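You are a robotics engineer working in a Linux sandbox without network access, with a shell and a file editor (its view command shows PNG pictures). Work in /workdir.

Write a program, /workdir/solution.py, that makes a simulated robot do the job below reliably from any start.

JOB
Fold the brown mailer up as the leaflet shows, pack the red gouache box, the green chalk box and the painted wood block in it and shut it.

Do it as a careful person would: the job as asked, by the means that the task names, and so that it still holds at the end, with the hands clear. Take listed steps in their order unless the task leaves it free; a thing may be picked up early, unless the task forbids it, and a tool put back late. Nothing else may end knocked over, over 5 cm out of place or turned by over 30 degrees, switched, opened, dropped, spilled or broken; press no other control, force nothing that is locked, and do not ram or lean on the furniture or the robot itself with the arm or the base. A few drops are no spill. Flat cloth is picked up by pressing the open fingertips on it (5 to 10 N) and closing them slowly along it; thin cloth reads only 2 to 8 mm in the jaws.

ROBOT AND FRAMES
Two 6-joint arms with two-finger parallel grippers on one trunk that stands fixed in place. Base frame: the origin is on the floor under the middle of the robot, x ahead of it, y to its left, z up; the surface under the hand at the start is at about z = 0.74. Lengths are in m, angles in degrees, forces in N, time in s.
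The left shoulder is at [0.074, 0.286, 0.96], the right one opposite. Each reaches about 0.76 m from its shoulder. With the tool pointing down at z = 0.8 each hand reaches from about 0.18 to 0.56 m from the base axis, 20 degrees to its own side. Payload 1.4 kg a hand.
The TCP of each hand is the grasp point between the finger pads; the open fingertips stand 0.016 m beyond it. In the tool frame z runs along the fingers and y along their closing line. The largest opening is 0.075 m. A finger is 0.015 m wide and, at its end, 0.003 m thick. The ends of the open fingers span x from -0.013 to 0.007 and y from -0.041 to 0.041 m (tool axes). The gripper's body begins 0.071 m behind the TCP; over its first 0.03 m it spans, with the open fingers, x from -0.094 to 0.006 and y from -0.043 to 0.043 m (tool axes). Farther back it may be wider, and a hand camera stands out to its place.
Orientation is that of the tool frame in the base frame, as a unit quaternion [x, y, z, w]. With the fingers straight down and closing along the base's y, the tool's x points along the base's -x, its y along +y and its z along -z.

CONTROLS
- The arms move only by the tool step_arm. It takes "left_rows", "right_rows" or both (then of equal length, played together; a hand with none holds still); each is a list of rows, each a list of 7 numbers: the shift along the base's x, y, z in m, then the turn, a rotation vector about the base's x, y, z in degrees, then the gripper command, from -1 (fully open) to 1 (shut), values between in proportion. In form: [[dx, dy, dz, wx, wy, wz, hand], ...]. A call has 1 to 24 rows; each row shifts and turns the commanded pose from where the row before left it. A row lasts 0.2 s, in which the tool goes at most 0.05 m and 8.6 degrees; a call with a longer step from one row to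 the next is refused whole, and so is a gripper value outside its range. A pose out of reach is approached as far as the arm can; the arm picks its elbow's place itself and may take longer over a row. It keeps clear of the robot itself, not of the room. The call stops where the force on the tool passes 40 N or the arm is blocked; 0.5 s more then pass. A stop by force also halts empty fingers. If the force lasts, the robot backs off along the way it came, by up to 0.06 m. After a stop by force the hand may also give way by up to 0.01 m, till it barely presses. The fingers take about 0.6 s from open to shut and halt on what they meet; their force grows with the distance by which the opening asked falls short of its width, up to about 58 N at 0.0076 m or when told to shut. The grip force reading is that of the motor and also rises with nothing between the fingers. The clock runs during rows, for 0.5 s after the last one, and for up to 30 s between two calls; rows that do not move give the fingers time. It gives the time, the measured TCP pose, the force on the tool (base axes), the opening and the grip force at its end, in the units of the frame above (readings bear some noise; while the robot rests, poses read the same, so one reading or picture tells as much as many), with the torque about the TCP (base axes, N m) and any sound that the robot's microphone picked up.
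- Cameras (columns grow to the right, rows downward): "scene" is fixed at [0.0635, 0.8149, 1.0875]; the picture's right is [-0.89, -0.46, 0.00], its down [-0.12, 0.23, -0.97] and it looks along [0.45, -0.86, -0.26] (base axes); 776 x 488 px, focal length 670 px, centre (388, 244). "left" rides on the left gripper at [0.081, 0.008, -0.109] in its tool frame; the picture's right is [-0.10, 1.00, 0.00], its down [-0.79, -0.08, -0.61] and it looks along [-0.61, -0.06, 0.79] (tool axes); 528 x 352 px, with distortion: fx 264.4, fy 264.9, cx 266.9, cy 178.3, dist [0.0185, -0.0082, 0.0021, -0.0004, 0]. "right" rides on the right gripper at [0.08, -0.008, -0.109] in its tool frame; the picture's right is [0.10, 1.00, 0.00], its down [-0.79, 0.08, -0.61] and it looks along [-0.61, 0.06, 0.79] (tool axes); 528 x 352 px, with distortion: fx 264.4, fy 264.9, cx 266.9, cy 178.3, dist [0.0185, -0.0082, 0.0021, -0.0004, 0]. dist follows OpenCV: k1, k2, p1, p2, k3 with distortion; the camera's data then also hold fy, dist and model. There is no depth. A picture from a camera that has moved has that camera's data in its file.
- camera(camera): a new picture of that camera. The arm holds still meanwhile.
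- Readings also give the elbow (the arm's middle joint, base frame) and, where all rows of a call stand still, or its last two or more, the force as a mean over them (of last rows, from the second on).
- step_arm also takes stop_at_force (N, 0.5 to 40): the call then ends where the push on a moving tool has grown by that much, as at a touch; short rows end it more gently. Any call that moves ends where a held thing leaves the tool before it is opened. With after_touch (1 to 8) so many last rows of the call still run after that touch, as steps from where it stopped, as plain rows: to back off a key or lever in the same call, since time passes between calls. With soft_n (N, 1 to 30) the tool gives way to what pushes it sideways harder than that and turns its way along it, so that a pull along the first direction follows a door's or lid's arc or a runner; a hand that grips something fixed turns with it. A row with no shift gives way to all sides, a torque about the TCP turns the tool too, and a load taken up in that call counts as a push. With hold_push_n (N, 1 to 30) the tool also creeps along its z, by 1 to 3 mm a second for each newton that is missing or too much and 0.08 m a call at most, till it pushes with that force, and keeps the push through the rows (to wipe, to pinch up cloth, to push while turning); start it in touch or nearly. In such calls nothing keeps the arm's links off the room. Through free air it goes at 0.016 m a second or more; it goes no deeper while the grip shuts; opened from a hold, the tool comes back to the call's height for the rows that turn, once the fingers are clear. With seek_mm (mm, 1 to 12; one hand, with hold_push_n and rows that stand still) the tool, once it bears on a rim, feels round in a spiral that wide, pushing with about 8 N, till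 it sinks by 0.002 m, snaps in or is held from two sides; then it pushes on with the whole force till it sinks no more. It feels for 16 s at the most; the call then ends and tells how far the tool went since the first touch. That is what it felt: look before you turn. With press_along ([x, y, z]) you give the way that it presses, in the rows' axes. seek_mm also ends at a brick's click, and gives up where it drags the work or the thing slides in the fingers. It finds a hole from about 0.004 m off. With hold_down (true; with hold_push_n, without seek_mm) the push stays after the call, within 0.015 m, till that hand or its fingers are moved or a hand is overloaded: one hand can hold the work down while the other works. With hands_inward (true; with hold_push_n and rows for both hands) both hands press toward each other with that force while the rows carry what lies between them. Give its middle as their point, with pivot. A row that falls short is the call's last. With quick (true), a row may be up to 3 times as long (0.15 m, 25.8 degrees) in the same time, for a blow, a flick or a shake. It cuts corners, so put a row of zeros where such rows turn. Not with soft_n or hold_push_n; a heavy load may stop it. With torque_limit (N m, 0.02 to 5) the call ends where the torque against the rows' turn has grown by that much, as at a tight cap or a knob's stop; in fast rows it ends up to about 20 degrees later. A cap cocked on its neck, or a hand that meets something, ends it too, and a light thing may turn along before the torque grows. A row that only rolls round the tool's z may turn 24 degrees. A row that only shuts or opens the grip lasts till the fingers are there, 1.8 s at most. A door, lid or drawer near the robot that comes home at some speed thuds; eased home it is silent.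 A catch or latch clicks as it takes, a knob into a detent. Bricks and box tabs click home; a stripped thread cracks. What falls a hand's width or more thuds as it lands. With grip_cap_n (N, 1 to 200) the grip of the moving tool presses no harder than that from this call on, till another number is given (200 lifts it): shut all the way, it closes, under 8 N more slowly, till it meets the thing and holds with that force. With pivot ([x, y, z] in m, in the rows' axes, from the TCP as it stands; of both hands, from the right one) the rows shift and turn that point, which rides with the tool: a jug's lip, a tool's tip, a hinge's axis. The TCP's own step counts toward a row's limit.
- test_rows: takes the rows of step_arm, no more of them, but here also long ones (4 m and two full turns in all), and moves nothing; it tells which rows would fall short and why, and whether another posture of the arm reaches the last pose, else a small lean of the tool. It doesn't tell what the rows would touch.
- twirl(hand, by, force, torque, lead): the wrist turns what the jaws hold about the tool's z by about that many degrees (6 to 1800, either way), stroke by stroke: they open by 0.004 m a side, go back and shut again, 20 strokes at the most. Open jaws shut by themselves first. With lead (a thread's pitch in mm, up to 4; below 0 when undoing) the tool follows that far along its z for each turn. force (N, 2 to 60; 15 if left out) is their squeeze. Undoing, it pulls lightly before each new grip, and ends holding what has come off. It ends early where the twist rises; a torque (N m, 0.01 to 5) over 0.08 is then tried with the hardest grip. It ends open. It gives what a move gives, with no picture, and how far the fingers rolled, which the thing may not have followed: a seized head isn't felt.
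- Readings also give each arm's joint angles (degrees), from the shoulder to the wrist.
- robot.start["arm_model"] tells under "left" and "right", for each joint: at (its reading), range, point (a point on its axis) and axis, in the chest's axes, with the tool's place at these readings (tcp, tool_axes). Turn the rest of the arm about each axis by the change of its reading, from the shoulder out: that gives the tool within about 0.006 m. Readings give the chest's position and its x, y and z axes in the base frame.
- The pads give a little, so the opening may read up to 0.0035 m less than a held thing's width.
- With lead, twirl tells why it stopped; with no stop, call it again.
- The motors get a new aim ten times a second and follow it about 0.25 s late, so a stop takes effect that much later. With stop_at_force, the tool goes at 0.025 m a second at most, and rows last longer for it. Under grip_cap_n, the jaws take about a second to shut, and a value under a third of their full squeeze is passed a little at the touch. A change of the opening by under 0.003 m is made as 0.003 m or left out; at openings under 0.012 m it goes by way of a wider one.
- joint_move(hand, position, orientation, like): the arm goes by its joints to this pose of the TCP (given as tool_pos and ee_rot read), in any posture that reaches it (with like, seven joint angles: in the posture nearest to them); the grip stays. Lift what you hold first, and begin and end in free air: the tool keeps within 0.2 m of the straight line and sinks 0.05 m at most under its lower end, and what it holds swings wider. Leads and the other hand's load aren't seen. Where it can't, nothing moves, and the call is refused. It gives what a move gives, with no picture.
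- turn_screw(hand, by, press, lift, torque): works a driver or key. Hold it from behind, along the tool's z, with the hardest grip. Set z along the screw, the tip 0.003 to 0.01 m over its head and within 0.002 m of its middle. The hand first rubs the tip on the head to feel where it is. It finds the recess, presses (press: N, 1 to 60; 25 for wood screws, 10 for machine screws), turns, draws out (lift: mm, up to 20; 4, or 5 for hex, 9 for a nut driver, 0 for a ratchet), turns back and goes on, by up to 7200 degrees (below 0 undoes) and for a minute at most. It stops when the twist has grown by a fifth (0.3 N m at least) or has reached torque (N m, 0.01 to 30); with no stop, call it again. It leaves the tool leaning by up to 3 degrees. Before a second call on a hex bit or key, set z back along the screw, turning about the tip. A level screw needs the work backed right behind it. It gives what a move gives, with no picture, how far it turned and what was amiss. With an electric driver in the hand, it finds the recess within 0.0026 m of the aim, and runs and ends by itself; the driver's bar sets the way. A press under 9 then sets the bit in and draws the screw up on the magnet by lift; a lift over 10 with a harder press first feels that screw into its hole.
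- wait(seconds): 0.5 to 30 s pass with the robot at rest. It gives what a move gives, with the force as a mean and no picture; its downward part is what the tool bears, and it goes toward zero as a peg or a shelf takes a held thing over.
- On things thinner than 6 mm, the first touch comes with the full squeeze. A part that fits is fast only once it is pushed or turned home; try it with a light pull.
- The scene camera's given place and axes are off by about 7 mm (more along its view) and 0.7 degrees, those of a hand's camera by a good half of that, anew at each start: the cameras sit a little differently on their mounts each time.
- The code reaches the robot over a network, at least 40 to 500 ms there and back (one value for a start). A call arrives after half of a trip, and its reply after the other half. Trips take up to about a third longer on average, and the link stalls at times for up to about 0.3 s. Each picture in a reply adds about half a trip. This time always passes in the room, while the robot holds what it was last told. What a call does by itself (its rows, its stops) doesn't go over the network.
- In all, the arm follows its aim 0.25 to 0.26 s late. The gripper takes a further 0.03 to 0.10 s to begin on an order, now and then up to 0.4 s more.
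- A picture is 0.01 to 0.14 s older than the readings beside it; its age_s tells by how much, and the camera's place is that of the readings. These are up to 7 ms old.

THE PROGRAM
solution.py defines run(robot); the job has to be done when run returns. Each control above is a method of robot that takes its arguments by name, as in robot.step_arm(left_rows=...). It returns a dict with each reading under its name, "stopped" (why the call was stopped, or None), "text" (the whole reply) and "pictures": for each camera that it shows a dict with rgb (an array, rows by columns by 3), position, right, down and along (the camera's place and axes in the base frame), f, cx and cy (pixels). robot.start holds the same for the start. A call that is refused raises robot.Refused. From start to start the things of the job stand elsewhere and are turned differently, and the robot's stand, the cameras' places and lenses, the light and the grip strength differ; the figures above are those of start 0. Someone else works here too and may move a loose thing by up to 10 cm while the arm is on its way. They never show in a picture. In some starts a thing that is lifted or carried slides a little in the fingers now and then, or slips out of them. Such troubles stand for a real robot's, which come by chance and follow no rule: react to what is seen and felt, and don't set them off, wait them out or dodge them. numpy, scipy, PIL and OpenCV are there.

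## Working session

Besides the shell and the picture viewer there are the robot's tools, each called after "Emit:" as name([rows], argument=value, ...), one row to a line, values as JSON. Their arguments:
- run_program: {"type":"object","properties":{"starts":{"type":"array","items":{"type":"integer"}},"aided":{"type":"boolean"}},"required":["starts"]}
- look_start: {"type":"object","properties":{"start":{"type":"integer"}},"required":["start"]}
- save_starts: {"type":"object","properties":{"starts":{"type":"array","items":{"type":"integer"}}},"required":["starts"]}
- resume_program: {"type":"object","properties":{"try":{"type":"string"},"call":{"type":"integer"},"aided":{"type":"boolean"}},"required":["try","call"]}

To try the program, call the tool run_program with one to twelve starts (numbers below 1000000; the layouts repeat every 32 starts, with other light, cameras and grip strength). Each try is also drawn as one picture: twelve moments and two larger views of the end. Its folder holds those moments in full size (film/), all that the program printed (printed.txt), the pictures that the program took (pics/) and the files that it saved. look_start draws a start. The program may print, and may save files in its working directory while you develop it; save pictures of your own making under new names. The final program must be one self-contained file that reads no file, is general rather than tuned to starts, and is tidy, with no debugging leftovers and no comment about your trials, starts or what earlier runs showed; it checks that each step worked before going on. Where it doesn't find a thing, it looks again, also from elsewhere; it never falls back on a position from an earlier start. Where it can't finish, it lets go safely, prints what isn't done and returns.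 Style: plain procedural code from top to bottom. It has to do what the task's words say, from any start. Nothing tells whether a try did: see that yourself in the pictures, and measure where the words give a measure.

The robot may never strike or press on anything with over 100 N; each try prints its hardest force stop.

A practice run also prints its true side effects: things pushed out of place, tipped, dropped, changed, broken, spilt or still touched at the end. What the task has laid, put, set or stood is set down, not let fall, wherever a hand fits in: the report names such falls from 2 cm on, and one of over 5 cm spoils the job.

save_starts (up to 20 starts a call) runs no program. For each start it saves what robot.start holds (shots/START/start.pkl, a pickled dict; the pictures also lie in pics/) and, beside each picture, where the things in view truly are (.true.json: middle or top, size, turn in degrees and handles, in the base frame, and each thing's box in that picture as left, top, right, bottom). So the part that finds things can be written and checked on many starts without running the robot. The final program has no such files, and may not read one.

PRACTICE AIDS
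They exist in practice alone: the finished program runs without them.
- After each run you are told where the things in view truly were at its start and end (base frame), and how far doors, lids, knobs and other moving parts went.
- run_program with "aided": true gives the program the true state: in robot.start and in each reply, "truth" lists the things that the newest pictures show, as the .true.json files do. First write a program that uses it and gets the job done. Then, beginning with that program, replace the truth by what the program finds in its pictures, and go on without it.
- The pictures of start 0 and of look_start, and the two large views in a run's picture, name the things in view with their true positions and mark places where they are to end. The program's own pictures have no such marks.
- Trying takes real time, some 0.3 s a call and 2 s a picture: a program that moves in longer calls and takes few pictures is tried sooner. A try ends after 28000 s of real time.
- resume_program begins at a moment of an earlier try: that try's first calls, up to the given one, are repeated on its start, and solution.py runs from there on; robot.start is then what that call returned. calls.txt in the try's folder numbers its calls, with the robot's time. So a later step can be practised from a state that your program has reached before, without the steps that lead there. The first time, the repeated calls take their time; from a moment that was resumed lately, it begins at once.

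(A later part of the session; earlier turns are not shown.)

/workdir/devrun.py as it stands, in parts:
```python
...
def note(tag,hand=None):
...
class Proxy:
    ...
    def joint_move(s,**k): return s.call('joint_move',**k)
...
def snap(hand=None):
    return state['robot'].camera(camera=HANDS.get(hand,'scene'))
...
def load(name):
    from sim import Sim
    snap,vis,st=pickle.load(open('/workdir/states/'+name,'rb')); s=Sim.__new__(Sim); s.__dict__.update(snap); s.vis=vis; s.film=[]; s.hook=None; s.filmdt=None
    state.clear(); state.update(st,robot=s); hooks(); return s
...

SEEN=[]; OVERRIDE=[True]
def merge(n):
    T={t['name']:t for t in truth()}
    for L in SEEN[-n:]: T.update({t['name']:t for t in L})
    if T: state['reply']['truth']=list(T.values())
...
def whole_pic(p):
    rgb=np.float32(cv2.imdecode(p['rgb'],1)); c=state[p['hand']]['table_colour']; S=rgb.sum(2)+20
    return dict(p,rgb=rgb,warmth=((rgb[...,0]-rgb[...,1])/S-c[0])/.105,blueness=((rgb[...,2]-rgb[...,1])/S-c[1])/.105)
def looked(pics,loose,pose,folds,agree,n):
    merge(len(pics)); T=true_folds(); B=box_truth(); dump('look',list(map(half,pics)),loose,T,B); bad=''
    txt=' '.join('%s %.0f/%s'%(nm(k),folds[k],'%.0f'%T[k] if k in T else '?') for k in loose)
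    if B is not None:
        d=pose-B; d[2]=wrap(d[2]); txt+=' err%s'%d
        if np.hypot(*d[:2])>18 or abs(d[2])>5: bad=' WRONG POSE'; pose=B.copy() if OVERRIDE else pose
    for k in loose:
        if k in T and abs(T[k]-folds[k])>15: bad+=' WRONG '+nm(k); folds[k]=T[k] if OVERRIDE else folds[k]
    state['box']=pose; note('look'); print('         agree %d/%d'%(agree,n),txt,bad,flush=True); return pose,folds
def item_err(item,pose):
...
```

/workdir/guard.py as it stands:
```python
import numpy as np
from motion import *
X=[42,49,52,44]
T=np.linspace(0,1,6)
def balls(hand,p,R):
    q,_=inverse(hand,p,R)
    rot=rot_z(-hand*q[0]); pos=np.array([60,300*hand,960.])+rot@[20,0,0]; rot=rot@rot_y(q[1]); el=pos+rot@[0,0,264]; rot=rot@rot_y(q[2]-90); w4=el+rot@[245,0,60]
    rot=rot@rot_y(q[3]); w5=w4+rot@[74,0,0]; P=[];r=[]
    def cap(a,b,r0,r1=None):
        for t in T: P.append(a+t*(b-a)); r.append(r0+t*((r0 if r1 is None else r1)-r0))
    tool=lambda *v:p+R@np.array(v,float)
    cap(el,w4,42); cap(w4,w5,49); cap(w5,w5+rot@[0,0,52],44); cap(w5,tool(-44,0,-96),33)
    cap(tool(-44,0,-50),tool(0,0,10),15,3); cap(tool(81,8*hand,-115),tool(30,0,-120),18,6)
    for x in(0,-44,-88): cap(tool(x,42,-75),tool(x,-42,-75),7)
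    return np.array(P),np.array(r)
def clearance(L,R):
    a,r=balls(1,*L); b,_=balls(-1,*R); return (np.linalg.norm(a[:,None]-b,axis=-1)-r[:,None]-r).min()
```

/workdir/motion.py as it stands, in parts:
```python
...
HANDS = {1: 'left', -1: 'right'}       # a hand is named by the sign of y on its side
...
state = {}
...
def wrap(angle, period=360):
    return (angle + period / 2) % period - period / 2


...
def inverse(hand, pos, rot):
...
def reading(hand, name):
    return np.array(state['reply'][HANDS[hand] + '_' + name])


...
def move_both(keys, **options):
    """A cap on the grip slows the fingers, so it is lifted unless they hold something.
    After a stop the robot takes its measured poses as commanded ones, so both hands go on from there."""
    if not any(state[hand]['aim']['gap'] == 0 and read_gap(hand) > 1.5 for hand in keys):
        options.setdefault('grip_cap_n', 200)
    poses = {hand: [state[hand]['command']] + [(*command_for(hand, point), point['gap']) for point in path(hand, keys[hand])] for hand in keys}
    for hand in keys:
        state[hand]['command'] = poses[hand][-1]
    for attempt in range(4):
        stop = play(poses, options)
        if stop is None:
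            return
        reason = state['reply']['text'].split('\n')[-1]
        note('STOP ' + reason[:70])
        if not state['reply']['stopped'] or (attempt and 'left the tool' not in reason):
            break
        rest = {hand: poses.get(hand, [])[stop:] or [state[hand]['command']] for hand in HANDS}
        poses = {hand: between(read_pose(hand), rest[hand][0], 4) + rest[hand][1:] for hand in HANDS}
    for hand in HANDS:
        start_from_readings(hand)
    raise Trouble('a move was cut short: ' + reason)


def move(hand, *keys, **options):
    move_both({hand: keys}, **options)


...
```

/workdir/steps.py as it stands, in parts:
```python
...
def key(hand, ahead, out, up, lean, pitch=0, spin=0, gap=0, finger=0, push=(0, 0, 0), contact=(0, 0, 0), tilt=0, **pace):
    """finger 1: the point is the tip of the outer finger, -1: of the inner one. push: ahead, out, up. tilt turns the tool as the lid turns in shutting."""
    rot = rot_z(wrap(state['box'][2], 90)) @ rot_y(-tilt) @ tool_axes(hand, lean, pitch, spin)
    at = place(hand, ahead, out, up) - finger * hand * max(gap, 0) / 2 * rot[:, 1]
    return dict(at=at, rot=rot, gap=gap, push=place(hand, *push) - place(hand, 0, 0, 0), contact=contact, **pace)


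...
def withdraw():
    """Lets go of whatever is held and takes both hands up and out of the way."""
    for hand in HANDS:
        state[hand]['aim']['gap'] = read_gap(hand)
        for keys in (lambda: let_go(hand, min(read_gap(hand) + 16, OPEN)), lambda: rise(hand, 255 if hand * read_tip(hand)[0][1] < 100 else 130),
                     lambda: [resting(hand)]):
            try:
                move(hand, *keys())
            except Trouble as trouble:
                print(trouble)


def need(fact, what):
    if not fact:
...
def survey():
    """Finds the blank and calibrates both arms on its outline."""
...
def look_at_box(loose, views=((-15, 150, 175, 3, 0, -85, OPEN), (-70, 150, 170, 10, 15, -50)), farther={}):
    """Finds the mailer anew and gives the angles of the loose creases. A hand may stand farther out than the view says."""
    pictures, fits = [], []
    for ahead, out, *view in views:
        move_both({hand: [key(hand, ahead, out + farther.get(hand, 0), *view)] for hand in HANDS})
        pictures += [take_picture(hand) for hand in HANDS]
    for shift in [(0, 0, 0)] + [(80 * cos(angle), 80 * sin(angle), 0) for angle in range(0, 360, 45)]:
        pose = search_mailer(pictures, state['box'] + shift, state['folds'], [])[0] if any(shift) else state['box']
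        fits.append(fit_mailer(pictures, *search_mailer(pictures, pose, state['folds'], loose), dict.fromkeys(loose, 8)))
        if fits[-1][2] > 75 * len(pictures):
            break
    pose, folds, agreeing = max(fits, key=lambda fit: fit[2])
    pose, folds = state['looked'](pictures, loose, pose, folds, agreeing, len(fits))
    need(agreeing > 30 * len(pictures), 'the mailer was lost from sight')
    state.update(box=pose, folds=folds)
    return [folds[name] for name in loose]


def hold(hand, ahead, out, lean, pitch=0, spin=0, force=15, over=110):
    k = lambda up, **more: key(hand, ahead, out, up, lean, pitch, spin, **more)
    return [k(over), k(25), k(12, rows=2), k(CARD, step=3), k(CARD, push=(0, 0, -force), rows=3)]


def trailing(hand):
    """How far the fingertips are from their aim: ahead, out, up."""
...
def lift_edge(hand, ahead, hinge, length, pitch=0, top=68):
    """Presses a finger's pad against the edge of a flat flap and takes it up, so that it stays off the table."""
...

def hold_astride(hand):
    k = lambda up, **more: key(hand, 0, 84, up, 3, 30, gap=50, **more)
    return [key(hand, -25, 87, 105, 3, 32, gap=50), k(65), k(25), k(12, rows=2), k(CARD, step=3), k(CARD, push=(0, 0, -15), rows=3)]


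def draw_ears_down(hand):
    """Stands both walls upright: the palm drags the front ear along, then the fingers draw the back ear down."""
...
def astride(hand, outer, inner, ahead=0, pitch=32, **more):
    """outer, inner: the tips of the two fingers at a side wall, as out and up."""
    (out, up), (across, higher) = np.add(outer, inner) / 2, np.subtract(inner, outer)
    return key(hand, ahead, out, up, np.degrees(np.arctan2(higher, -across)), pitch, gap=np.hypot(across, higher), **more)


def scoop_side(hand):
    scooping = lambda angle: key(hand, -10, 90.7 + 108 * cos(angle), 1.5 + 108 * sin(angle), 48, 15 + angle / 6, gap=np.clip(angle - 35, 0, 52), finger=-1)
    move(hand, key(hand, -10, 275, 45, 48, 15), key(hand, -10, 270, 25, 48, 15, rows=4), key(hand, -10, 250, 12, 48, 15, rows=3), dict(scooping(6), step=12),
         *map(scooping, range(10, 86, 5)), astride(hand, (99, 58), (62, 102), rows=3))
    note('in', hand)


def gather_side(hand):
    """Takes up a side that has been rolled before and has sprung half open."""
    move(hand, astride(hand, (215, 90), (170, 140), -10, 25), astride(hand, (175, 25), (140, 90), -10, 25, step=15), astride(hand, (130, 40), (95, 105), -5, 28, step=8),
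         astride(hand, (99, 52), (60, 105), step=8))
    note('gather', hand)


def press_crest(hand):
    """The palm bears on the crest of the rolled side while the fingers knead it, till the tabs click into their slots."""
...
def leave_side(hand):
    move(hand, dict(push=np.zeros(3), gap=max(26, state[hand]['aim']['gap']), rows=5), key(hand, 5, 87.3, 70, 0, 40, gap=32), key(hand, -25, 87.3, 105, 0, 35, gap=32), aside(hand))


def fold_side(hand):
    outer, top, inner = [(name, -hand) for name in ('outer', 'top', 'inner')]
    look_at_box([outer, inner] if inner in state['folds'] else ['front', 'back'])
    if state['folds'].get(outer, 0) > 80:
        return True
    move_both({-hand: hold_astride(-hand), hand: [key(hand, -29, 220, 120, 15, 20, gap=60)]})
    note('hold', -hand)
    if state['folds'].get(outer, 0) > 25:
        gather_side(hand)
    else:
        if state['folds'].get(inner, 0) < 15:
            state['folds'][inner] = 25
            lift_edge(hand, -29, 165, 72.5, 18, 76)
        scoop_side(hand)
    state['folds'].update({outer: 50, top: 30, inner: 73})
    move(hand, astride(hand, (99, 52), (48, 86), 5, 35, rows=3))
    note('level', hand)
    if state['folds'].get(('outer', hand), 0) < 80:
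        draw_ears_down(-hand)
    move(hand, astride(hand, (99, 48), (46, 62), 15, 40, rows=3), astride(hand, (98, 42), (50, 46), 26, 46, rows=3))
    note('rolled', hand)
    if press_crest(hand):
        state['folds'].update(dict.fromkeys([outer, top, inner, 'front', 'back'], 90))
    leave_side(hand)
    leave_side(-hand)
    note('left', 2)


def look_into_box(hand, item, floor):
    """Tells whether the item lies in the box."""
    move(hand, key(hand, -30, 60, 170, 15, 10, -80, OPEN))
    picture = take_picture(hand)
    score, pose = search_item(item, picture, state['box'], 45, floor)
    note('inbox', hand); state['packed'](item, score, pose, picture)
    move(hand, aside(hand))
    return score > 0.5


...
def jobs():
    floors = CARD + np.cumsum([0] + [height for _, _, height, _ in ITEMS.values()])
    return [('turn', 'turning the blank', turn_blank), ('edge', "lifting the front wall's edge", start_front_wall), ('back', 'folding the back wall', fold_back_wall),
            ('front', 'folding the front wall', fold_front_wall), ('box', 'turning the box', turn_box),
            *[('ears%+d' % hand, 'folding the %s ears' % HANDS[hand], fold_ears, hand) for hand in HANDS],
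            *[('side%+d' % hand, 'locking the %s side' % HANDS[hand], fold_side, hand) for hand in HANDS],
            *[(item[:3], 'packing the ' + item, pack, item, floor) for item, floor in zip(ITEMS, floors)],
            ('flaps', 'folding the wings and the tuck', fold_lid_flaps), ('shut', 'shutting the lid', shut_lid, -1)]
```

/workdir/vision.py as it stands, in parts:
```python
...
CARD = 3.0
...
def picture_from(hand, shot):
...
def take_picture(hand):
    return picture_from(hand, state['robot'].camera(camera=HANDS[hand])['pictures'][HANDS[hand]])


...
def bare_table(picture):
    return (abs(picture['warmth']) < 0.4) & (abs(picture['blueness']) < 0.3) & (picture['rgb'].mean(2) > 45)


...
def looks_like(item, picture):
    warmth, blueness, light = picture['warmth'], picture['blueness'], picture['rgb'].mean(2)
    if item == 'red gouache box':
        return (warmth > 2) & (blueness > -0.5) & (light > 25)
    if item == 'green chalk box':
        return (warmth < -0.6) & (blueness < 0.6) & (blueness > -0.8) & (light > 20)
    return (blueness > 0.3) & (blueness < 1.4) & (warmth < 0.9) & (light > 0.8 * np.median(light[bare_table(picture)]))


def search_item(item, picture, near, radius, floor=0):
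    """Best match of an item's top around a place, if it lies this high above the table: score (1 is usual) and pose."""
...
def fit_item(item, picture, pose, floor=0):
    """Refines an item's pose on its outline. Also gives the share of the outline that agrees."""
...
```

```bash
cd /workdir && ./last 160
```

```text
/workdir/runs/058_start0
== box
125 288 grip   l e(-2,5,-3) w1 F(0,2,1) g2 F=89 B=70 box(-2,7,0)
127 295 turned l e(5,-1,1) w1 F(0,0,-1) g40 F=80 T=7 box(0,3,0)
133 302 look   box(4,-3,0)
         agree 844/1 front 81/80 back 69/? err[-3.9  3.3 -0. ] 
MARK box call 133 real 94
== ears+1
134 308 hold   r e(-6,1,-1) w1 F(-1,0,20) g0
137 319 erect  l e(-9,-2,-1) w2 F(3,1,0) g0 B=75
139 323 sweep  l e(2,3,-3) w1 F(5,1,-3) g0 lbe=20
140 325 sweep  l e(-1,5,-5) w1 F(3,2,-3) g0 lbe=43 B=77
141 327 sweep  l e(-6,5,-7) w1 F(4,2,-2) g0 lbe=66
142 328 sweep  l e(-9,4,-8) w2 F(2,1,-3) g0 lbe=90
143 330 sweep  l e(-7,5,-7) w2 F(-1,2,-2) g0 lbe=119 B=70
144 331 sweep  l e(-5,2,-3) w1 F(-3,2,2) g0 lbe=149 B=57
146 336 dwelt  l e(0,1,0) w1 F(-2,2,2) g0 lbe=152 B=51
147 339 free   l e(-4,2,0) w1 F(2,0,-2) g0 lbe=88 B=56
149 346 sweep  l e(-12,7,-8) w3 F(-3,3,2) g0 lfe=31 F=86 margin4
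150 348 turn   l e(2,4,0) w1 F(-3,0,2) g0 lfe=54
151 351 open   l e(-4,4,-3) w2 F(2,2,-2) g60 lfe=51 F=84
152 352 sweep  l e(-6,6,-5) w2 F(-2,2,1) g60 lfe=63
153 353 sweep  l e(-4,7,-4) w2 F(-2,2,2) g60 lfe=80
154 355 sweep  l e(1,7,-2) w2 F(-1,2,1) g60 lfe=100 F=77
155 358 over   l e(-1,6,-2) w1 F(1,1,1) g10 lfe=169 F=86
156 361 free   l e(8,1,3) w2 F(1,0,-2) g53 F=76 lfe=92
159 374 erect  l e(-8,-2,-1) w3 F(2,-1,0) g0 B=75
166 384 look  
         agree 838/1 front 77/? back 76/? front ear-1 89/92 back ear-1 94/88 err[-4.5  3.3  0.3] 
MARK ears+1 call 166 real 522
== ears-1
167 390 hold   l e(-7,1,-1) w2 F(-1,0,19) g0 lfe=86
169 395 sweep  r e(5,0,-5) w2 F(5,1,-2) g0 rbe=19
170 396 sweep  r e(-3,4,-8) w1 F(3,1,-2) g0 rbe=51 B=80
171 398 sweep  r e(-5,3,-8) w1 F(2,2,-2) g0 rbe=74
172 400 sweep  r e(-6,4,-8) w2 F(2,2,-3) g0 rbe=95 B=75
173 401 sweep  r e(-3,1,-6) w1 F(0,1,-2) g0 rbe=124 B=69
174 403 sweep  r e(-3,2,-4) w1 F(-3,2,2) g0 rbe=148 B=58
176 408 dwelt  r e(1,0,-1) w1 F(-2,1,1) g0 rbe=150 B=54
177 410 free   r e(-3,0,-2) w1 F(2,0,-2) g0 rbe=87 B=56
179 418 sweep  r e(-11,6,-10) w3 F(-4,3,3) g0 rfe=27 lfe=84 F=88
180 419 turn   r e(-3,4,-3) w1 F(-3,0,0) g0 rfe=47
181 422 open   r e(-3,5,-7) w2 F(3,0,-1) g60 F=86
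182 424 sweep  r e(1,4,-3) w2 F(-3,1,1) g60 rfe=71 F=84
183 425 sweep  r e(1,5,-3) w2 F(-2,2,2) g60 rfe=88 F=82
184 426 sweep  r e(3,4,-2) w2 F(-2,2,2) g60 rfe=107 F=76
185 430 over   r e(3,3,-2) w1 F(2,1,1) g10 rfe=168 F=89
186 433 free   r e(4,1,1) w1 F(-1,0,-1) g53 rfe=92
189 446 erect  r e(-5,0,-5) w1 F(2,0,-1) g0 F=80 B=76
196 456 look  
         agree 810/1 front 80/? back 76/? front ear+1 87/92 back ear+1 95/87 err[-3.8  3.4  0.4] 
MARK ears-1 call 196 real 927
== side+1
202 463 look  
         agree 806/1 front 80/? back 76/? err[-3.6  3.3  0.4] 
203 470 hold   r e(-5,2,0) w1 F(-3,0,22) g50
204 475 press  l e(-6,-6,-1) w1 F(-4,9,9) g61
206 482 top    l e(0,-5,-6) w2 F(-3,3,1) g60 lI=16 box(5,-9,0)
209 494 in     l e(-4,0,-1) w1 F(-1,2,3) g58 lt=10 lI=31 lO=92 lfe=98 lbe=96
210 496 level  l e(-2,-5,5) w2 F(-2,1,0) g62 lt=25 lI=43 lO=94 lfe=113 lbe=105 F=78
212 500 drag   r e(3,2,0) w1 F(-2,1,5) g28 lt=30 rfe=94 lO=91 lfe=100 lbe=93 B=74 box(7,-9,0)
214 505 stroke r e(7,3,2) w2 F(-1,0,17) g3 rbe=93 lfe=92 lbe=91 B=85 box(7,-7,1)
215 507 rolled l e(0,-6,4) w2 F(-2,2,3) g47 lI=57 lt=72 lO=86 lbe=89
216 511 STOP stopped in row 11 (left hand): the held thing left the tool; the comma lI=72 lO=89 lt=92 rfe=92 lfe=89
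218 515 crest  l e(1,-9,1) w3 F(-1,2,21) g18 lI=89 lt=80 |89.1 80.3 88.8|
219 518 crest  l e(-3,-14,-4) w3 F(-5,3,29) g23 lI=93 lt=77 |90.4 76.6 92.6|
220 520 crest  l e(-3,-11,0) w3 F(-1,-6,26) g18 lI=101 lt=73 |89.4 72.9 101.1|
221 522 crest  l e(-3,-9,-3) w3 F(-7,7,30) g13 lbe=92 lI=105 lt=70 lfe=92 |90.5 69.9 105.1|
222 525 crest  l e(-3,-8,-4) w3 F(-5,5,32) g16 |90.5 69.5 105.9|
223 526 STOP stopped in row 2 (left hand): the force on the tool passed its limit a lbe=90 lI=101 lt=80 lfe=90 [heard: click, click]
224 528 crest  l e(-1,-5,-5) w1 F(-4,2,29) g20 lI=85 lt=95 |89.7 95.1 85.3|
226 535 left   l e(-6,-1,-9) w3 F(2,0,-1) g0 r e(-1,5,-8) w2 F(3,-1,-1) g0 rfe=89 rbe=87 box(3,-9,2)
232 542 look   box(3,-4,0)
         agree 761/1 outer-1 92/90 inner-1 90/85 err[-3.1  3.9 -0.2] 
MARK side+1 call 232 real 1375
== side-1
238 549 look  
         agree 809/1 front 88/? back 89/? err[-2.5  4.3 -0.4] 
239 556 hold   l e(-15,1,-8) w4 F(-4,2,28) g50 F=88 B=88 box(8,-8,-1)
240 560 press  r e(-5,3,-5) w2 F(-3,9,13) g61
241 564 top    r e(13,-66,-2) w15 F(-1,2,1) g60 box(9,0,-2)
243 571 press  r e(-6,5,-5) w2 F(-3,11,13) g61
244 575 top    r e(12,-66,-1) w15 F(-2,2,0) g60
246 582 press  r e(-7,5,-5) w2 F(-3,12,13) g61
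247 586 top    r e(12,-66,-1) w15 F(-2,2,1) g60
249 593 press  r e(-7,-10,-3) w2 F(-4,10,8) g61
251 600 top    r e(-7,-9,-8) w2 F(-2,2,0) g60 rI=12
254 612 in     r e(-7,2,-4) w1 F(0,2,2) g58 rt=15 rI=32 rO=90 rbe=90
255 614 level  r e(-4,-6,2) w2 F(-1,1,0) g62 rt=39 rI=36
256 616 rolled r e(-3,-8,1) w2 F(-2,1,2) g48 rt=92 rO=88 box(9,2,-1)
258 620 crest  r e(3,-11,6) w3 F(-8,1,18) g21 rI=70 rt=94 |89.2 93.5 70.0|
259 624 crest  r e(-1,-15,-6) w3 F(-3,3,26) g27 rI=75 rO=90 rt=89 |90.3 88.7 74.9|
260 626 crest  r e(-1,-11,-1) w3 F(3,-7,22) g19 rI=86 rt=82 |89.1 82.0 86.2|
261 628 crest  r e(0,-11,-3) w4 F(-5,4,26) g18 rI=92 rt=77 |90.4 77.3 91.6|
262 630 crest  r e(-1,-10,-4) w3 F(-3,6,29) g22 |90.4 76.7 92.5|
263 633 crest  r e(0,-8,-5) w3 F(-5,8,29) g25 rI=82 rbe=94 rt=84 rfe=94 |90.5 83.7 81.7|
264 634 crest  r e(2,-4,1) w3 F(5,-7,13) g10 rbe=90 rI=108 rt=70 rfe=90 |89.8 69.7 108.0| tilt1
265 638 crest  r e(-2,-8,-5) w2 F(-2,3,29) g14 rI=110 |90.4 68.8 109.9|
266 639 STOP stopped in row 2 (left hand): the force on the tool passed its limit a rI=100 rt=80 [heard: click, click]
267 642 crest  r e(0,-10,-1) w1 F(3,-7,26) g18 rI=88 rt=92 |89.5 91.9 87.5|
269 648 left   l e(-3,7,-11) w2 F(2,0,-1) g0 r e(-11,5,-14) w4 F(2,-1,-1) g0 box(7,2,0)
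275 655 look   box(4,-5,0)
         agree 771/1 outer+1 91/90 inner+1 98/88 err[-4.1  4.5  0. ] 
MARK side-1 call 275 real 2012
== red
278 658 look  
         agree 403/1  err[-3.4  4.8  0.4] 
281 666 hover  r e(-11,3,-13) w5 F(2,-1,-1) g75
         red g score 0.87 at [ 394.5 -365.8    1.2] err [-8.5  1.2  1.2] grip [-1.   1.2 33. ]
282 672 grasp  r e(-8,-3,-8) w5 F(-2,-1,8) g47
284 678 carry  r e(-6,3,-13) w4 F(-1,3,0) g47 B=89
285 682 down   r e(-8,4,-1) w5 F(-3,1,9) g47 box(1,-4,0)
288 688 inbox  r e(-8,5,-11) w3 F(0,0,-2) g75 box(2,2,1)
         red g score 1.00 err [-1.4  2.8 -2. ] from box [11. -2.  6.] [(11, 0)]
MARK red call 289 real 2148
== gre
292 694 look   box(2,-5,0)
         agree 416/1  err[-2.   4.6  0.2] 
295 702 hover  r e(-10,3,-14) w5 F(4,1,-2) g75
         green score 1.08 at [ 539.5 -322.   170.9] err [-3.5  3.   0.9] grip [-1.  -9.1 33. ]
296 709 grasp  r e(-5,0,-6) w4 F(-3,-1,8) g42
298 715 carry  r e(-4,2,-13) w4 F(-2,2,0) g42
299 718 down   r e(-8,5,-1) w5 F(-2,3,8) g42
302 724 inbox  r e(-9,5,-12) w3 F(0,-1,-2) g75
         green score 0.56 err [-1.   2.6  2. ] from box [-1.  2.  2.] [(28, 0)]
MARK gre call 303 real 2306
== pai
306 730 look  
         agree 413/1  err[-2.9  4.8  0.5] 
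Trying again: the painted wood block could not be picked up
364 813 look   box(4,-5,-1) margin-2
         agree 412/1  err[-3.6  4.8  0.5] 
Trying again: the painted wood block could not be picked up
422 895 look   margin-2
         agree 409/1  err[-3.3  4.5  0.5] 
Trying again: the painted wood block could not be picked up
Traceback (most recent call last):
  File "/workdir/devrun.py", line 82, in guarded
    try: f()
         ~^^
  File "solution.py", line 3, in <lambda>
    def run(robot): guarded(robot,lambda:whole('box',tries=2),('050_start0','front'))
                                         ~~~~~^^^^^^^^^^^^^^^
  File "/workdir/devrun.py", line 166, in whole
    print('==',name); EXACT[:]=[1]*name.startswith('side'); persist(what,*job,tries=tries); mark(name)
                                                            ~~~~~~~^^^^^^^^^^^^^^^^^^^^^^^
  File "/workdir/steps.py", line 72, in persist
    raise Trouble(what)
motion.Trouble: packing the painted wood block
MARK failed call 477 real 3169
```

```bash
cd /workdir && ls runs/058_start0 runs/058_start0/pics | tr '\n' ' ' | cut -c1-2500; python3 - <<'E'
from devrun import *
import glob
for f in sorted(glob.glob('runs/058_start0/item*.pics')+glob.glob('runs/058_start0/in*.pics')):
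    p,item,t,st=pickle.load(open(f,'rb')); h=p['hand']; a=st[h]
    print(f[-12:],h,'goal',a['joints'],'cmd',inverse(h,*a['command'][:2])[0],'read',p['joints'],'off',a['offsets'],'head',a['heading'])
E
```

```text
runs/058_start0: box.pkl calls.txt ears+1.pkl ears-1.pkl failed.pkl film film.png gre.pkl in288.pics in302.pics item281.pics item295.pics look133.pics look166.pics look196.pics look202.pics look232.pics look238.pics look275.pics look278.pics look292.pics look306.pics look364.pics look422.pics pics printed.txt red.pkl side+1.pkl side-1.pkl solution.py  runs/058_start0/pics: 153_right.json 153_right.png 161_left.json 161_left.png 162_right.json 162_right.png 164_left.json 164_left.png 165_right.json 165_right.png 198_left.json 198_left.png 199_right.json 199_right.png 201_left.json 201_left.png 202_right.json 202_right.png 231_left.json 231_left.png 232_right.json 232_right.png 234_left.json 234_left.png 235_right.json 235_right.png 237_left.json 237_left.png 238_right.json 238_right.png 241_left.json 241_left.png 242_right.json 242_right.png 270_left.json 270_left.png 271_right.json 271_right.png 273_left.json 273_left.png 274_right.json 274_right.png 277_left.json 277_left.png 278_right.json 278_right.png 280_left.json 280_left.png 281_right.json 281_right.png 317_left.json 317_left.png 318_right.json 318_right.png 320_left.json 320_left.png 321_right.json 321_right.png 323_left.json 323_left.png 324_right.json 324_right.png 327_right.json 327_right.png 335_right.json 335_right.png 338_left.json 338_left.png 339_right.json 339_right.png 342_right.json 342_right.png 350_right.json 350_right.png 353_left.json 353_left.png 354_right.json 354_right.png 357_left.json 357_left.png 360_left.json 360_left.png 361_right.json 361_right.png 364_left.json 364_left.png 367_left.json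 367_left.png 368_right.json 368_right.png 372_left.json 372_left.png 375_left.json 375_left.png 376_right.json 376_right.png 379_left.json 379_left.png 382_left.json 382_left.png 383_right.json 383_right.png 386_left.json 386_left.png 389_left.json 389_left.png 390_right.json 390_right.png 393_left.json 393_left.png 396_left.json 396_left.png 397_right.json 397_right.png 401_left.json 401_left.png 404_left.json 404_left.png 405_right.json 405_right.png 413_left.json 413_left.png 414_right.json 414_right.png 417_left.json 417_left.png 420_left.json 420_left.png 421_right.json 421_right.png 424_left.json 424_left.png 427_left.json 427_left.png 428_right.json 428_right.png 432_left.json 432_left.png 435_left.json 435_left.png 436_right.json 436_right.png 439_left.json 439_left.png 442_left.json 442_left.png 443_right.json 443_right.png 446_left.json 446_left.png 449_left.json 449_left.png 450_
0/in288.pics -1 goal [ 41.5  18.3  94.9  49.6  88.4 -38. ] cmd [ 41.1  16.8  93.7  51.   87.1 -39.1] read [ 43.2  18.   97.7  48.8  90.5 -40.1] off [-0.8 -0.8  0.5  0.3 -3.4 -0.6] head [-1. -1. -1.  1. -1. -1.]
0/in302.pics -1 goal [ 42.1  19.3  93.4  50.   88.3 -38.3] cmd [ 41.7  17.9  92.3  51.4  87.1 -39.4] read [ 43.8  18.8  96.9  48.7  90.4 -40.3] off [-0.8 -0.8  0.5  0.3 -3.4 -0.6] head [-1. -1. -1.  1. -1. -1.]
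item281.pics -1 goal [-13.5   7.  143.4  -2.6  85.7 -11.5] cmd [-13.9   6.  144.5  -4.   84.4 -12.6] read [-13.2   8.7 144.2  -2.7  86.8 -15.3] off [-0.8 -0.8  0.5  0.3 -3.4 -0.6] head [-1. -1.  1. -1. -1. -1.]
item295.pics -1 goal [ -0.1  30.3 110.4   6.7  98.    7.7] cmd [  0.3  28.7 111.5   5.2  99.2   8.8] read [ -0.1  31.9 110.5   7.6  98.8   4.3] off [-0.8 -0.8  0.5  0.3 -3.4 -0.6] head [ 1. -1.  1. -1.  1.  1.]
```

```bash
cd /workdir && python3 - <<'E'
import cv2,numpy as np
L=[cv2.imread('runs/058_start0/pics/%s.png'%n) for n in('357_left','360_left','327_right','350_right')]
cv2.imwrite('v/s.png',np.vstack([np.hstack(L[:2]),np.hstack(L[2:])]))
E
grep -h "stopped" runs/058_start0/calls.txt | head; grep -rn "joint_move" *.py | head -5; python3 - <<'E'
import pickle,glob
for f in glob.glob('/workdir/runs/*/failed.pkl')[:30]:
    try: t=pickle.load(open(f,'rb'))[1]['reply']['text'].split('\n')[-1]
    except Exception as e: continue
    if 'stop' in t: print(f[14:26],t)
E
```

```text
devrun.py:64:    def joint_move(s,**k): return s.call('joint_move',**k)
058_start0/f stops so far: 2, the hardest at 41 N
039_start15/ stopped in row 11 (right hand): the force on the tool passed its limit at 40 N (the readings are from after the stop); the commanded pose is now the measured one
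036_start15/ stopped in row 7 (left hand): the arm was blocked; the commanded pose is now the measured one
042_start15/ stopped in row 6 (left hand): the held thing left the tool; the commanded pose is now the measured one
041_start15/ stopped in row 11 (left hand): the force on the tool passed its limit at 40 N (the readings are from after the stop); the commanded pose is now the measured one
046_start15/ stopped in row 4 (left hand): the force on the tool passed its limit at 47 N (the readings are from after the stop); the commanded pose is now the measured one
```

View /workdir/v/s.png

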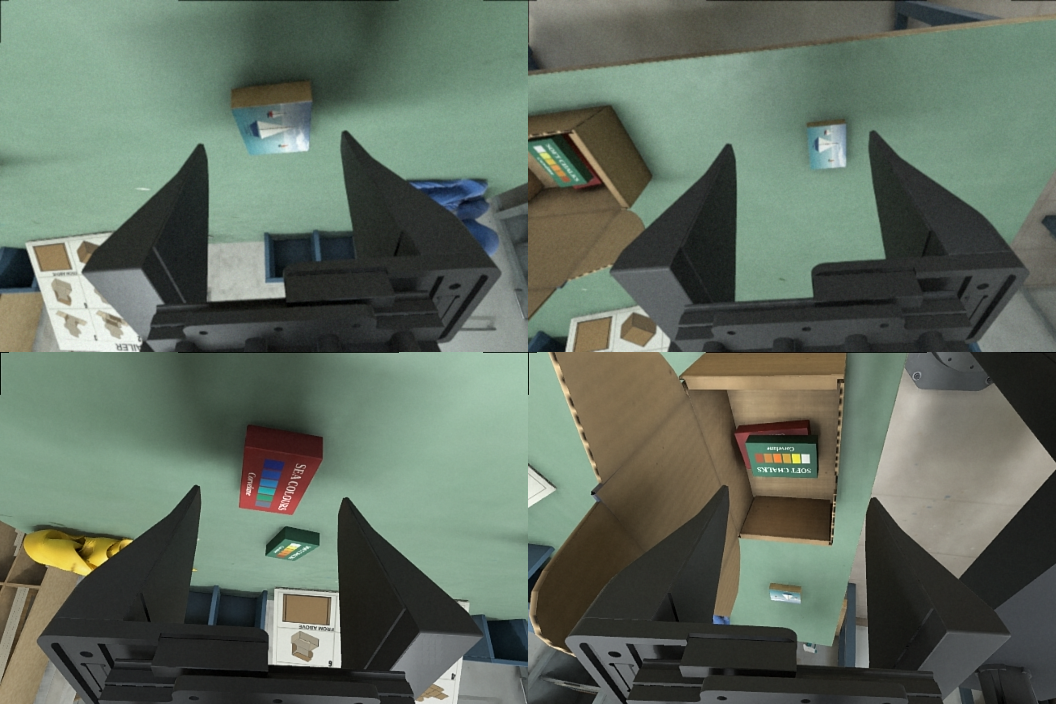

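```bash
cd /workdir && cat runs/058_start0/pics/357_left.json | cut -c1-600; cat it2.py | head -40; ls runs/050_start*/item*.pics | wc -l
```

```text
{"position": [0.2398, 0.3763, 0.8509], "right": [0.0195, 0.9997, 0.0143], "down": [0.2786, -0.0192, 0.9602], "along": [0.9602, -0.0147, -0.2789], "f": 264.4, "cx": 266.9, "cy": 178.3, "fy": 264.9, "dist": [0.0185, -0.0082, 0.0021, -0.0004, 0], "model": "radial", "age_s": 0.046}
from devrun import *
import json,sys,glob
ims=[]
for n in (12,15):
    _,st=pickle.load(open(f'runs/020_start{n}/survey.pkl','rb')); state.clear(); state.update(st)
    T={}
    for c in('scene','left','right'):
        for t in json.load(open(f'shots/{n}/pics/000_{c}.true.json'))['things']: T[t['name']]=t
    pics=[]
    for f in sorted(glob.glob(f'runs/020_start{n}/pics/*.png')):
        if 'scene' in f or '/000' in f: continue
        j=json.load(open(f[:-3]+'json')); h=1 if 'left' in f else -1
        if not pics: print(f,list(j))
        j['rgb']=cv2.imread(f)[...,::-1]
        try: pics.append(picture_from(h,j))
        except KeyError as e: print(j.keys(),e); raise
    pics=pics[:22]; t0=time.time()
    for it in ITEMS:
        o=[]
        for i,pic in enumerate(pics):
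            if (pic['hand']>0)!=(it[0]=='p'): continue
            sc,p=search_item(it,pic,[410,350*pic['hand']],250)
            if sc>.4:
                p2,ag=fit_item(it,pic,p); t=T[it]; d=p2-[t['centre'][0]*1000,t['centre'][1]*1000,t['yaw']]; d[2]=wrap(d[2],180); o.append('%d:%.2f/%.2f(%.0f,%.0f,%.0f)'%(i,sc,ag,*d))
        print(n,it,*o)
    print(time.time()-t0, 'box', state['box'], T['brown mailer']['centre'],T['brown mailer']['yaw'])
    ims.append(np.hstack([cv2.cvtColor(np.uint8(state['free']*255)[::-1,::-1],8)[:300],*[cv2.resize(np.uint8(p['rgb'])[...,::-1],(450,300)) for p in pics[-2:]]]))
cv2.imwrite('v/i.png',np.vstack(ims))
17
```

```bash
cd /workdir && cat > it3.py <<'E'
from devrun import *
import json,sys,glob,vision
def pic_of(run,name,st):
    state.clear(); state.update(st); j=json.load(open(f'runs/{run}/pics/{name}.json')); j['rgb']=cv2.imread(f'runs/{run}/pics/{name}.png')[...,::-1]
    return picture_from(1 if 'left' in name else -1,j)
if __name__=='__main__':
    st=pickle.load(open('runs/058_start0/gre.pkl','rb'))[1]; it='painted wood block'; ims=[]
    for n in('357_left','360_left'):
        p=pic_of('058_start0',n,st); sc,po=search_item(it,p,np.array([414,368.]),130); print(n,sc,po,fit_item(it,p,po))
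        ims.append(np.hstack([np.uint8(p['rgb'])[...,::-1],cv2.cvtColor(np.uint8(looks_like(it,p)*255),8),np.uint8(np.dstack([p['blueness']*100+50,p['rgb'].mean(2),p['warmth']*60+120]).clip(0,255))]))
    cv2.imwrite('v/s.png',np.vstack(ims))
    for f in sorted(glob.glob('runs/05*/item*.pics')):
        p,item,t,st=pickle.load(open(f,'rb')); state.clear(); state.update(st); p=whole_pic(p); sc,po=search_item(item,p,st['items'][item],130); po,ag=fit_item(item,p,po); d=po-t; d[2]=wrap(d[2],180)
        print(f[5:],item[:5],'%.2f %.2f'%(sc,ag),d)
E
python3 it3.py
```

```text
357_left 0.5599263906478882 [408. 371.   0.] (array([406.4, 370.5,   0.7]), np.float64(1.0))
360_left 1.049925446510315 [402. 371.   0.] (array([403.6, 370.2,   0.6]), np.float64(1.0))
050_start0/item045.pics red g 0.93 0.80 [-7.2  1.   1.5]
050_start0/item052.pics paint 0.71 0.89 [-13.1   6.2  -0.7]
050_start1/item046.pics red g 0.97 0.95 [-6.7 -4.9 -0.6]
050_start1/item053.pics green 1.11 0.68 [-3.2 -4.7 -3.4]
050_start10/item046.pics red g 0.81 0.97 [  6.2 -13.4   0.8]
050_start2/item045.pics red g 1.01 0.97 [-8.9  0.7  0. ]
050_start2/item052.pics green 0.95 0.59 [-5.7 -1.2 -0.2]
050_start3/item042.pics red g 0.90 0.68 [-4.6 -0.1  1.9]
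050_start3/item049.pics green 1.13 0.61 [-8.8 -1.5  0.4]
050_start4/item042.pics red g 0.87 0.97 [-2.8 -7.8  0.8]
050_start4/item049.pics green 1.09 0.89 [ 2.  -1.1 -0.5]
050_start5/item039.pics red g 0.86 0.60 [-11.3  -7.9  -0.3]
050_start6/item039.pics paint 0.69 0.80 [-0.4  8.  -0.8]
050_start7/item039.pics red g 0.93 0.97 [-5.5 -3.   0.5]
050_start7/item046.pics green 1.03 0.77 [ -6.5 -10.3   0.2]
050_start8/item039.pics green 1.08 0.52 [-7.4  2.   0.2]
050_start9/item045.pics red g 0.91 0.98 [-9.7  1.1 -0.2]
058_start0/item281.pics red g 1.00 0.88 [-8.6  0.9  0.7]
058_start0/item295.pics green 1.07 1.00 [-3.5  3.   0.8]
```

View /workdir/v/s.png

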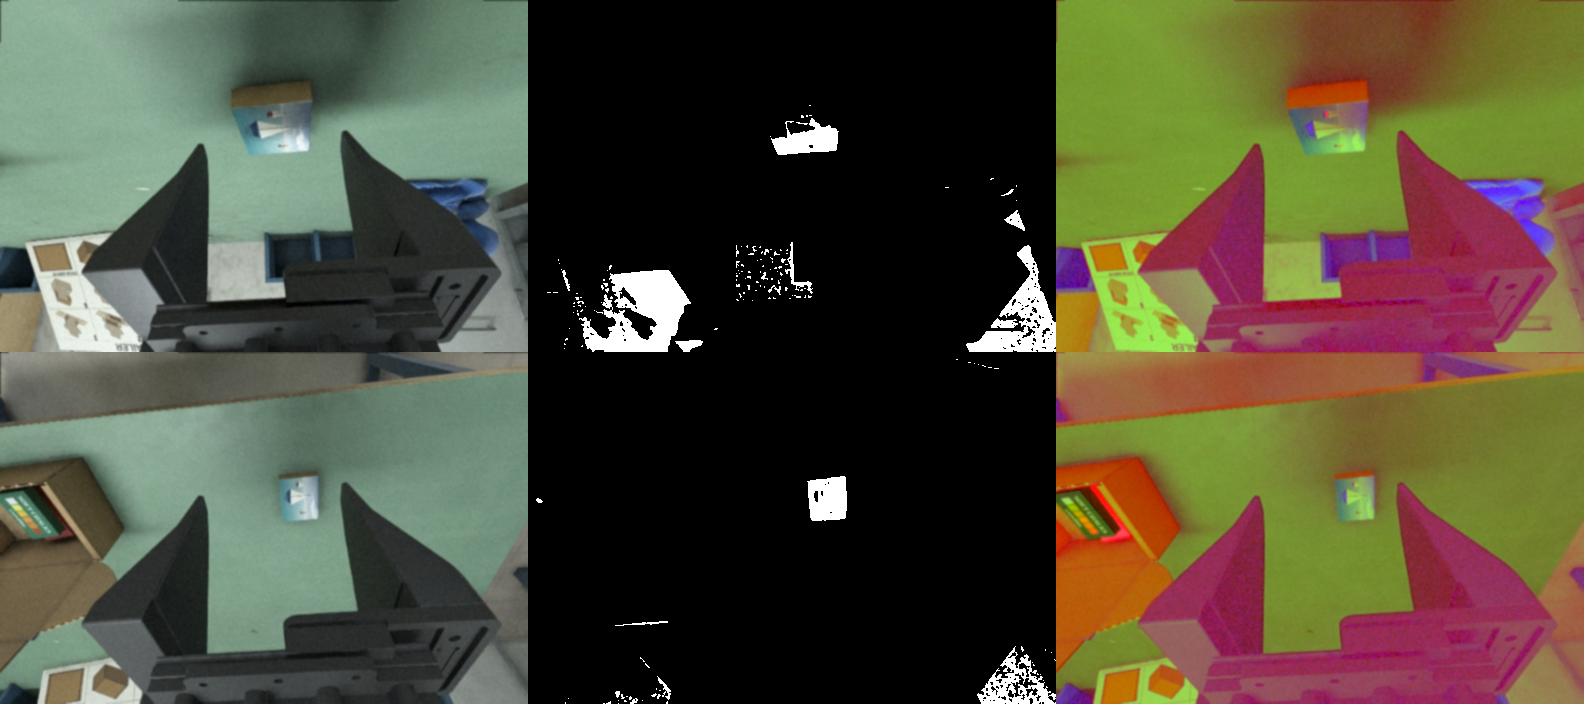

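```bash
cd /workdir && python3 - <<'E'
s=open('vision.py').read()
s=s.replace("""    return (blueness > 0.3) & (blueness < 1.4) & (warmth < 0.9) & (light > 0.8 * np.median(light[bare_table(picture)]))""",
"""    table = np.float32(bare_table(picture))
    table_light = cv2.GaussianBlur(light * table, (0, 0), 15) / (cv2.GaussianBlur(table, (0, 0), 15) + 0.01)
    return (blueness > 0.3) & (blueness < 1.6) & (warmth < 0.9) & (light > np.maximum(0.7 * table_light, 60))""")
open('vision.py','w').write(s)
E
python3 it3.py | grep -i "paint\|left"; cat it1.py | head -30
```

```text
357_left 0.9537148475646973 [405. 371.   0.] (array([406.4, 370.5,   0.7]), np.float64(1.0))
360_left 1.08065927028656 [402. 371.   0.] (array([403.6, 370.2,   0.6]), np.float64(1.0))
050_start0/item052.pics paint 0.90 0.89 [-13.1   6.2  -0.7]
050_start6/item039.pics paint 0.90 0.80 [-0.4  8.  -0.9]
from devrun import *
import json,sys
class R: ncalls=0
t0=time.time(); out={k:[] for k in ITEMS}
for n in range(32):
    st=pickle.load(open(f'shots/{n}/start.pkl','rb')); state.clear(); state.update(robot=R,reply=st)
    for h in HANDS:
        start_arm(h); pic=picture_from(h,st['pictures'][HANDS[h]])
        T={t['name']:t for t in json.load(open(f'shots/{n}/pics/000_{HANDS[h]}.true.json'))['things']}
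        for it in ITEMS:
            sc,p=search_item(it,pic); p2,ag=fit_item(it,pic,p); t=T.get(it)
            if t and 'box' in t and 'yaw' in t:
                l,tp,r,b=t['box']; cut=not(l>2 and r<525 and tp>2 and b<349); d=p2-[t['centre'][0]*1000,t['centre'][1]*1000,t['yaw']]; d[2]=wrap(d[2],180); d0=p-p2; d0[2]=wrap(d0[2],180)
                out[it].append('%d%s:%.2f/%.2f(%d,%d,%d)'%(n,'c'*cut,sc,ag,*d))
            elif sc>.15: out[it].append('[%d FALSE %.2f/%.2f]'%(n,sc,ag))
for k,v in out.items(): print(k,' '.join(v))
print(time.time()-t0)
```

```bash
cd /workdir && cat > it4.py <<'E'
from it3 import *
it='painted wood block'
for n in range(12):
    run='050_start%d'%n; st=pickle.load(open(f'runs/{run}/survey.pkl','rb'))[1]; T={}
    for c in('scene','left','right'):
        for t in json.load(open(f'shots/{n}/pics/000_{c}.true.json'))['things']: T[t['name']]=t
    names=[f.split('/')[-1][:-4] for f in sorted(glob.glob(f'runs/{run}/pics/*.png')) if 'scene' not in f and '/000' not in f]; o=[]
    for name in names[16:28]:
        p=pic_of(run,name,st); sc,po=search_item(it,p,[410,300*p['hand']],290)
        if sc>.3: o.append('%.2f%s'%(sc,'' if it in T and np.hypot(*(po[:2]-np.array(T[it]['centre'][:2])*1000))<30 else '!%s%s'%(name,po[:2])))
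    print(n,*o)
E
python3 it4.py
```

```text
0 0.76 1.02 1.02
1 0.31!042_left[614.  51.] 0.60 0.91
2 1.03 1.01
3 0.46 0.40 1.03
4 0.91 0.69 0.41!042_right[ 257. -567.] 0.37!045_left[695. 306.] 0.30!060_right[ 308. -516.]
5 0.99 1.00 0.33
6 0.85 0.99 1.00 0.91
7 0.95 0.80 0.31!047_right[467. -39.]
8 0.98 1.00
9 0.51 0.33!040_right[695. -12.] 0.68 1.01
10 0.63 1.01
11 0.97 0.96
```

```bash
cd /workdir && head -3 runs/058_start0/calls.txt; tail -2 runs/058_start0/calls.txt; python3 - <<'E'
s=open('motion.py').read()
s=s.replace("""        note('STOP ' + reason[:70])
""","""        note('STOP ' + reason[:70])
        state['adrift'] = True
""")
s=s.replace('''def move(hand, *keys, **options):''','''def regain_command():
    """After a stop the commanded poses are known only roughly. In free air, a move by the joints sets them anew."""
    if state.pop('adrift', False):
        for hand in HANDS:
            pos, rot, _ = state[hand]['command']
            try:
                state['reply'] = state['robot'].joint_move(hand=HANDS[hand], position=(pos / 1000).tolist(), orientation=Rotation.from_matrix(rot).as_quat().tolist(),
                                                           like=reading(hand, 'joint angles').tolist())
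            except state['robot'].Refused:
                state['adrift'] = True
            note('regain', hand)


def move(hand, *keys, **options):''')
open('motion.py','w').write(s)
s=open('steps.py').read()
s=s.replace("""        pictures += [take_picture(hand) for hand in HANDS]
    for shift""","""        pictures += [take_picture(hand) for hand in HANDS]
    regain_command()
    for shift""")
s=s.replace("""            except Trouble as trouble:
                print(trouble)

""","""            except Trouble as trouble:
                print(trouble)
    regain_command()

""")
s=s.replace("""key(hand, -10, 250, 12, 48, 15, rows=3), dict(scooping(6), step=12),""","""key(hand, -10, 252, 8, 48, 15, rows=4), dict(scooping(3), step=12),""")
a=s.index("def fold_side"); b=s.index("def look_into_box")
s=s[:a]+'''def start_side(hand):
    """Lifts the edge of a side off the table, so that a finger can get under it."""
    inner = 'inner', -hand
    look_at_box([inner] if inner in state['folds'] else ['front', 'back'])
    if state['folds'].get(inner, 0) > 8:
        return True
    state['folds'][inner] = 15
    move_both({-hand: hold_astride(-hand, 20), hand: [key(hand, -29, 220, 120, 15, 20, gap=60)]})
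    lift_edge(hand, -29, 165, 72.5, 18, 76)
    leave_side(-hand)


def fold_side(hand):
    outer, top, inner = [(name, -hand) for name in ('outer', 'top', 'inner')]
    if outer in state['folds'] and look_at_box([outer, inner])[0] > 80:
        return True
    move_both({-hand: hold_astride(-hand, 15), hand: [key(hand, -29, 220, 120, 15, 20, gap=60)]})
    note('hold', -hand)
    if state['folds'].get(outer, 0) > 25:
        gather_side(hand)
    else:
        scoop_side(hand)
    state['folds'].update({outer: 50, top: 30, inner: 73})
    move(hand, astride(hand, (99, 52), (48, 86), 5, 35, rows=3))
    note('level', hand)
    if state['folds'].get(('outer', hand), 0) < 80:
        draw_ears_down(-hand)
    move(hand, astride(hand, (99, 48), (46, 62), 15, 40, rows=3), astride(hand, (98, 42), (50, 46), 26, 46, rows=3))
    note('rolled', hand)
    if press_crest(hand):
        state['folds'].update(dict.fromkeys([outer, top, inner, 'front', 'back'], 90))
    leave_side(hand)
    leave_side(-hand)
    note('left', 2)


'''+s[b:]
s=s.replace("def hold_astride(hand):","def hold_astride(hand, force):").replace("k(CARD, push=(0, 0, -15), rows=3)]\n\n\ndef draw","k(CARD, push=(0, 0, -force), rows=3)]\n\n\ndef draw")
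s=s.replace("""            *[('side%+d' % hand, 'locking the %s side' % HANDS[hand], fold_side, hand) for hand in HANDS],""",
"""            *[(tag + '%+d' % hand, what % HANDS[hand], step, hand) for hand in HANDS
              for tag, what, step in [('lift', 'lifting the %s side', start_side), ('side', 'locking the %s side', fold_side)]],""")
s=s.replace("""    note('left', 2)
    state['folds'].update({'tuck': 80, ('wing', 1): 95, ('wing', -1): 95})
    return True""","""    note('left', 2)
    state['folds'].update({'tuck': 80, ('wing', 1): 95, ('wing', -1): 95})
    look_at_box(['lid', 'tuck', ('wing', 1), ('wing', -1)])
    return True""")
open('steps.py','w').write(s)
s=open('devrun.py').read()
s=s.replace("""    state['box']=pose; note('look');""","""    if SCENE and type(state['robot']).__name__!='Sim': snap(); merge(1)
    state['box']=pose; note('look');""").replace("SEEN=[]; OVERRIDE=[True]","SEEN=[]; OVERRIDE=[True]; SCENE=[]").replace("EXACT[:]=[1]*name.startswith('side');","EXACT[:]=[1]*name.startswith('side'); SCENE[:]=[1]*(name in('flaps','shut'));")
open('devrun.py','w').write(s)
E
grep -n "def joint_move\|Refused" sim.py | cut -c1-200; sed -n 160,200p sim.py | cut -c1-260
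```

```text
1 2.3 s step_arm
2 2.5 s camera
3 2.8 s camera
476 974.2 s step_arm
477 975.7 s step_arm
42:class Refused(Exception): pass
44:    Refused=Refused
165:                if np.linalg.norm(x[:3])>.05 or np.linalg.norm(x[3:6])>8.6 or abs(x[6])>1: raise Refused('row too long')
    def step_arm(s,left_rows=None,right_rows=None,grip_cap_n=None,stop_at_force=None):
        rows={h:v for h,v in zip(H,(left_rows,right_rows)) if v}; n=len(next(iter(rows.values()))); assert 1<=n<=24 and all(len(v)==n for v in rows.values())
        for h,v in rows.items():
            if grip_cap_n: s.cap[h]=min(58,grip_cap_n)
            for x in v:
                if np.linalg.norm(x[:3])>.05 or np.linalg.norm(x[3:6])>8.6 or abs(x[6])>1: raise Refused('row too long')
        s.run(.1); note=''
        for i in range(n):
            tg=dict(s.qc); s.still=0
            for h,v in rows.items():
                x=v[i]; c=(s.cmd[h][0]+x[:3],Rot.from_rotvec(x[3:6],degrees=True).as_matrix()@s.cmd[h][1]); q,mg=ik(h,*c)
                if mg<0: note+=f'\n{h} hand out of reach, approached as far as the arm can: row {i+1} {q}'; continue
                s.still=max(s.still,abs(s.g[h]-x[6])*.3*(not np.abs(x[:6]).max()>1e-7)); s.cmd[h]=c; tg[h]=q; s.g[h]=x[6]
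            s.clear=min(getattr(s,'clear',999),guard.clearance(*[(1000*s.cmd[h][0],s.cmd[h][1]) for h in H]))
            s.run(.2+s.still,tg); s.still=0
            if note: break
        s.run(.5); return s.reply(note=note)
    def wait(s,seconds): s.run(seconds); return s.reply()
    def camera(s,camera):
        s.run(.1); r=dict(stopped=None,text='taken',pictures={camera:s.picture(camera) if s.render else None}); s.ncalls+=1
        if s.aided: r['truth']=s.truth()
        return r
    def picture(s,c):
        dp,dR=s.mount[c]
        if c=='scene':
            cam=dict(s.scene); A=dR@np.array([cam['right'],cam['down'],cam['along']]).T; p=cam['position']+dp; size=(776,488); skip=()
        else:
            pc,Ac=map(np.array,CAMS[c]); p,R=fk(c,s.q(c)); A=R@Ac.T
            cam=dict(position=p+R@pc,right=A[:,0],down=A[:,1],along=A[:,2],f=264.4,fy=264.4,cx=266.9,cy=178.3,dist=np.zeros(5),age_s=.03)
            p,R=fk(c,s.q(c)+s.off[c]); p=p+R@(pc+dp); A=R@dR@Ac.T; size=(528,352); skip=s.own[c]
        im=s.draw(p,A,cam['f']*2,(cam['cx']*2+.5,cam['cy']*2+.5),(size[0]*2,size[1]*2),skip=skip)
        im=cv2.GaussianBlur(cv2.resize(im,size,interpolation=cv2.INTER_AREA),(0,0),.6)+s.rng.normal(0,2.5,(size[1],size[0],3))
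        cam['rgb']=np.clip(im,0,255).astype('u1'); return cam
    def draw(s,p,A,f,c,size,xs=None,skip=(),outline=False):
        xp,xm=xs or (s.d.xpos,s.d.xmat); im=np.full((size[1],size[0],3),(170,165,160),'f4'); Z=np.zeros((size[1],size[0]),'f4'); light=np.array([-.35,.45,.82])
        X=((np.arange(size[0])-c[0])/f).astype('f4'); Y=((np.arange(size[1])-c[1])/f).astype('f4')
        for k,(b,F,col,_) in enumerate(s.vis):
            if k in skip: continue
            i=s.m.body(b).id; R=xm[i].reshape(3,3); Rc=A.T@R; t=A.T@(xp[i]-p)
            for n,P in F:
                Q=P@Rc.T+t; nc=Rc@n; dd=nc@Q[0]
```

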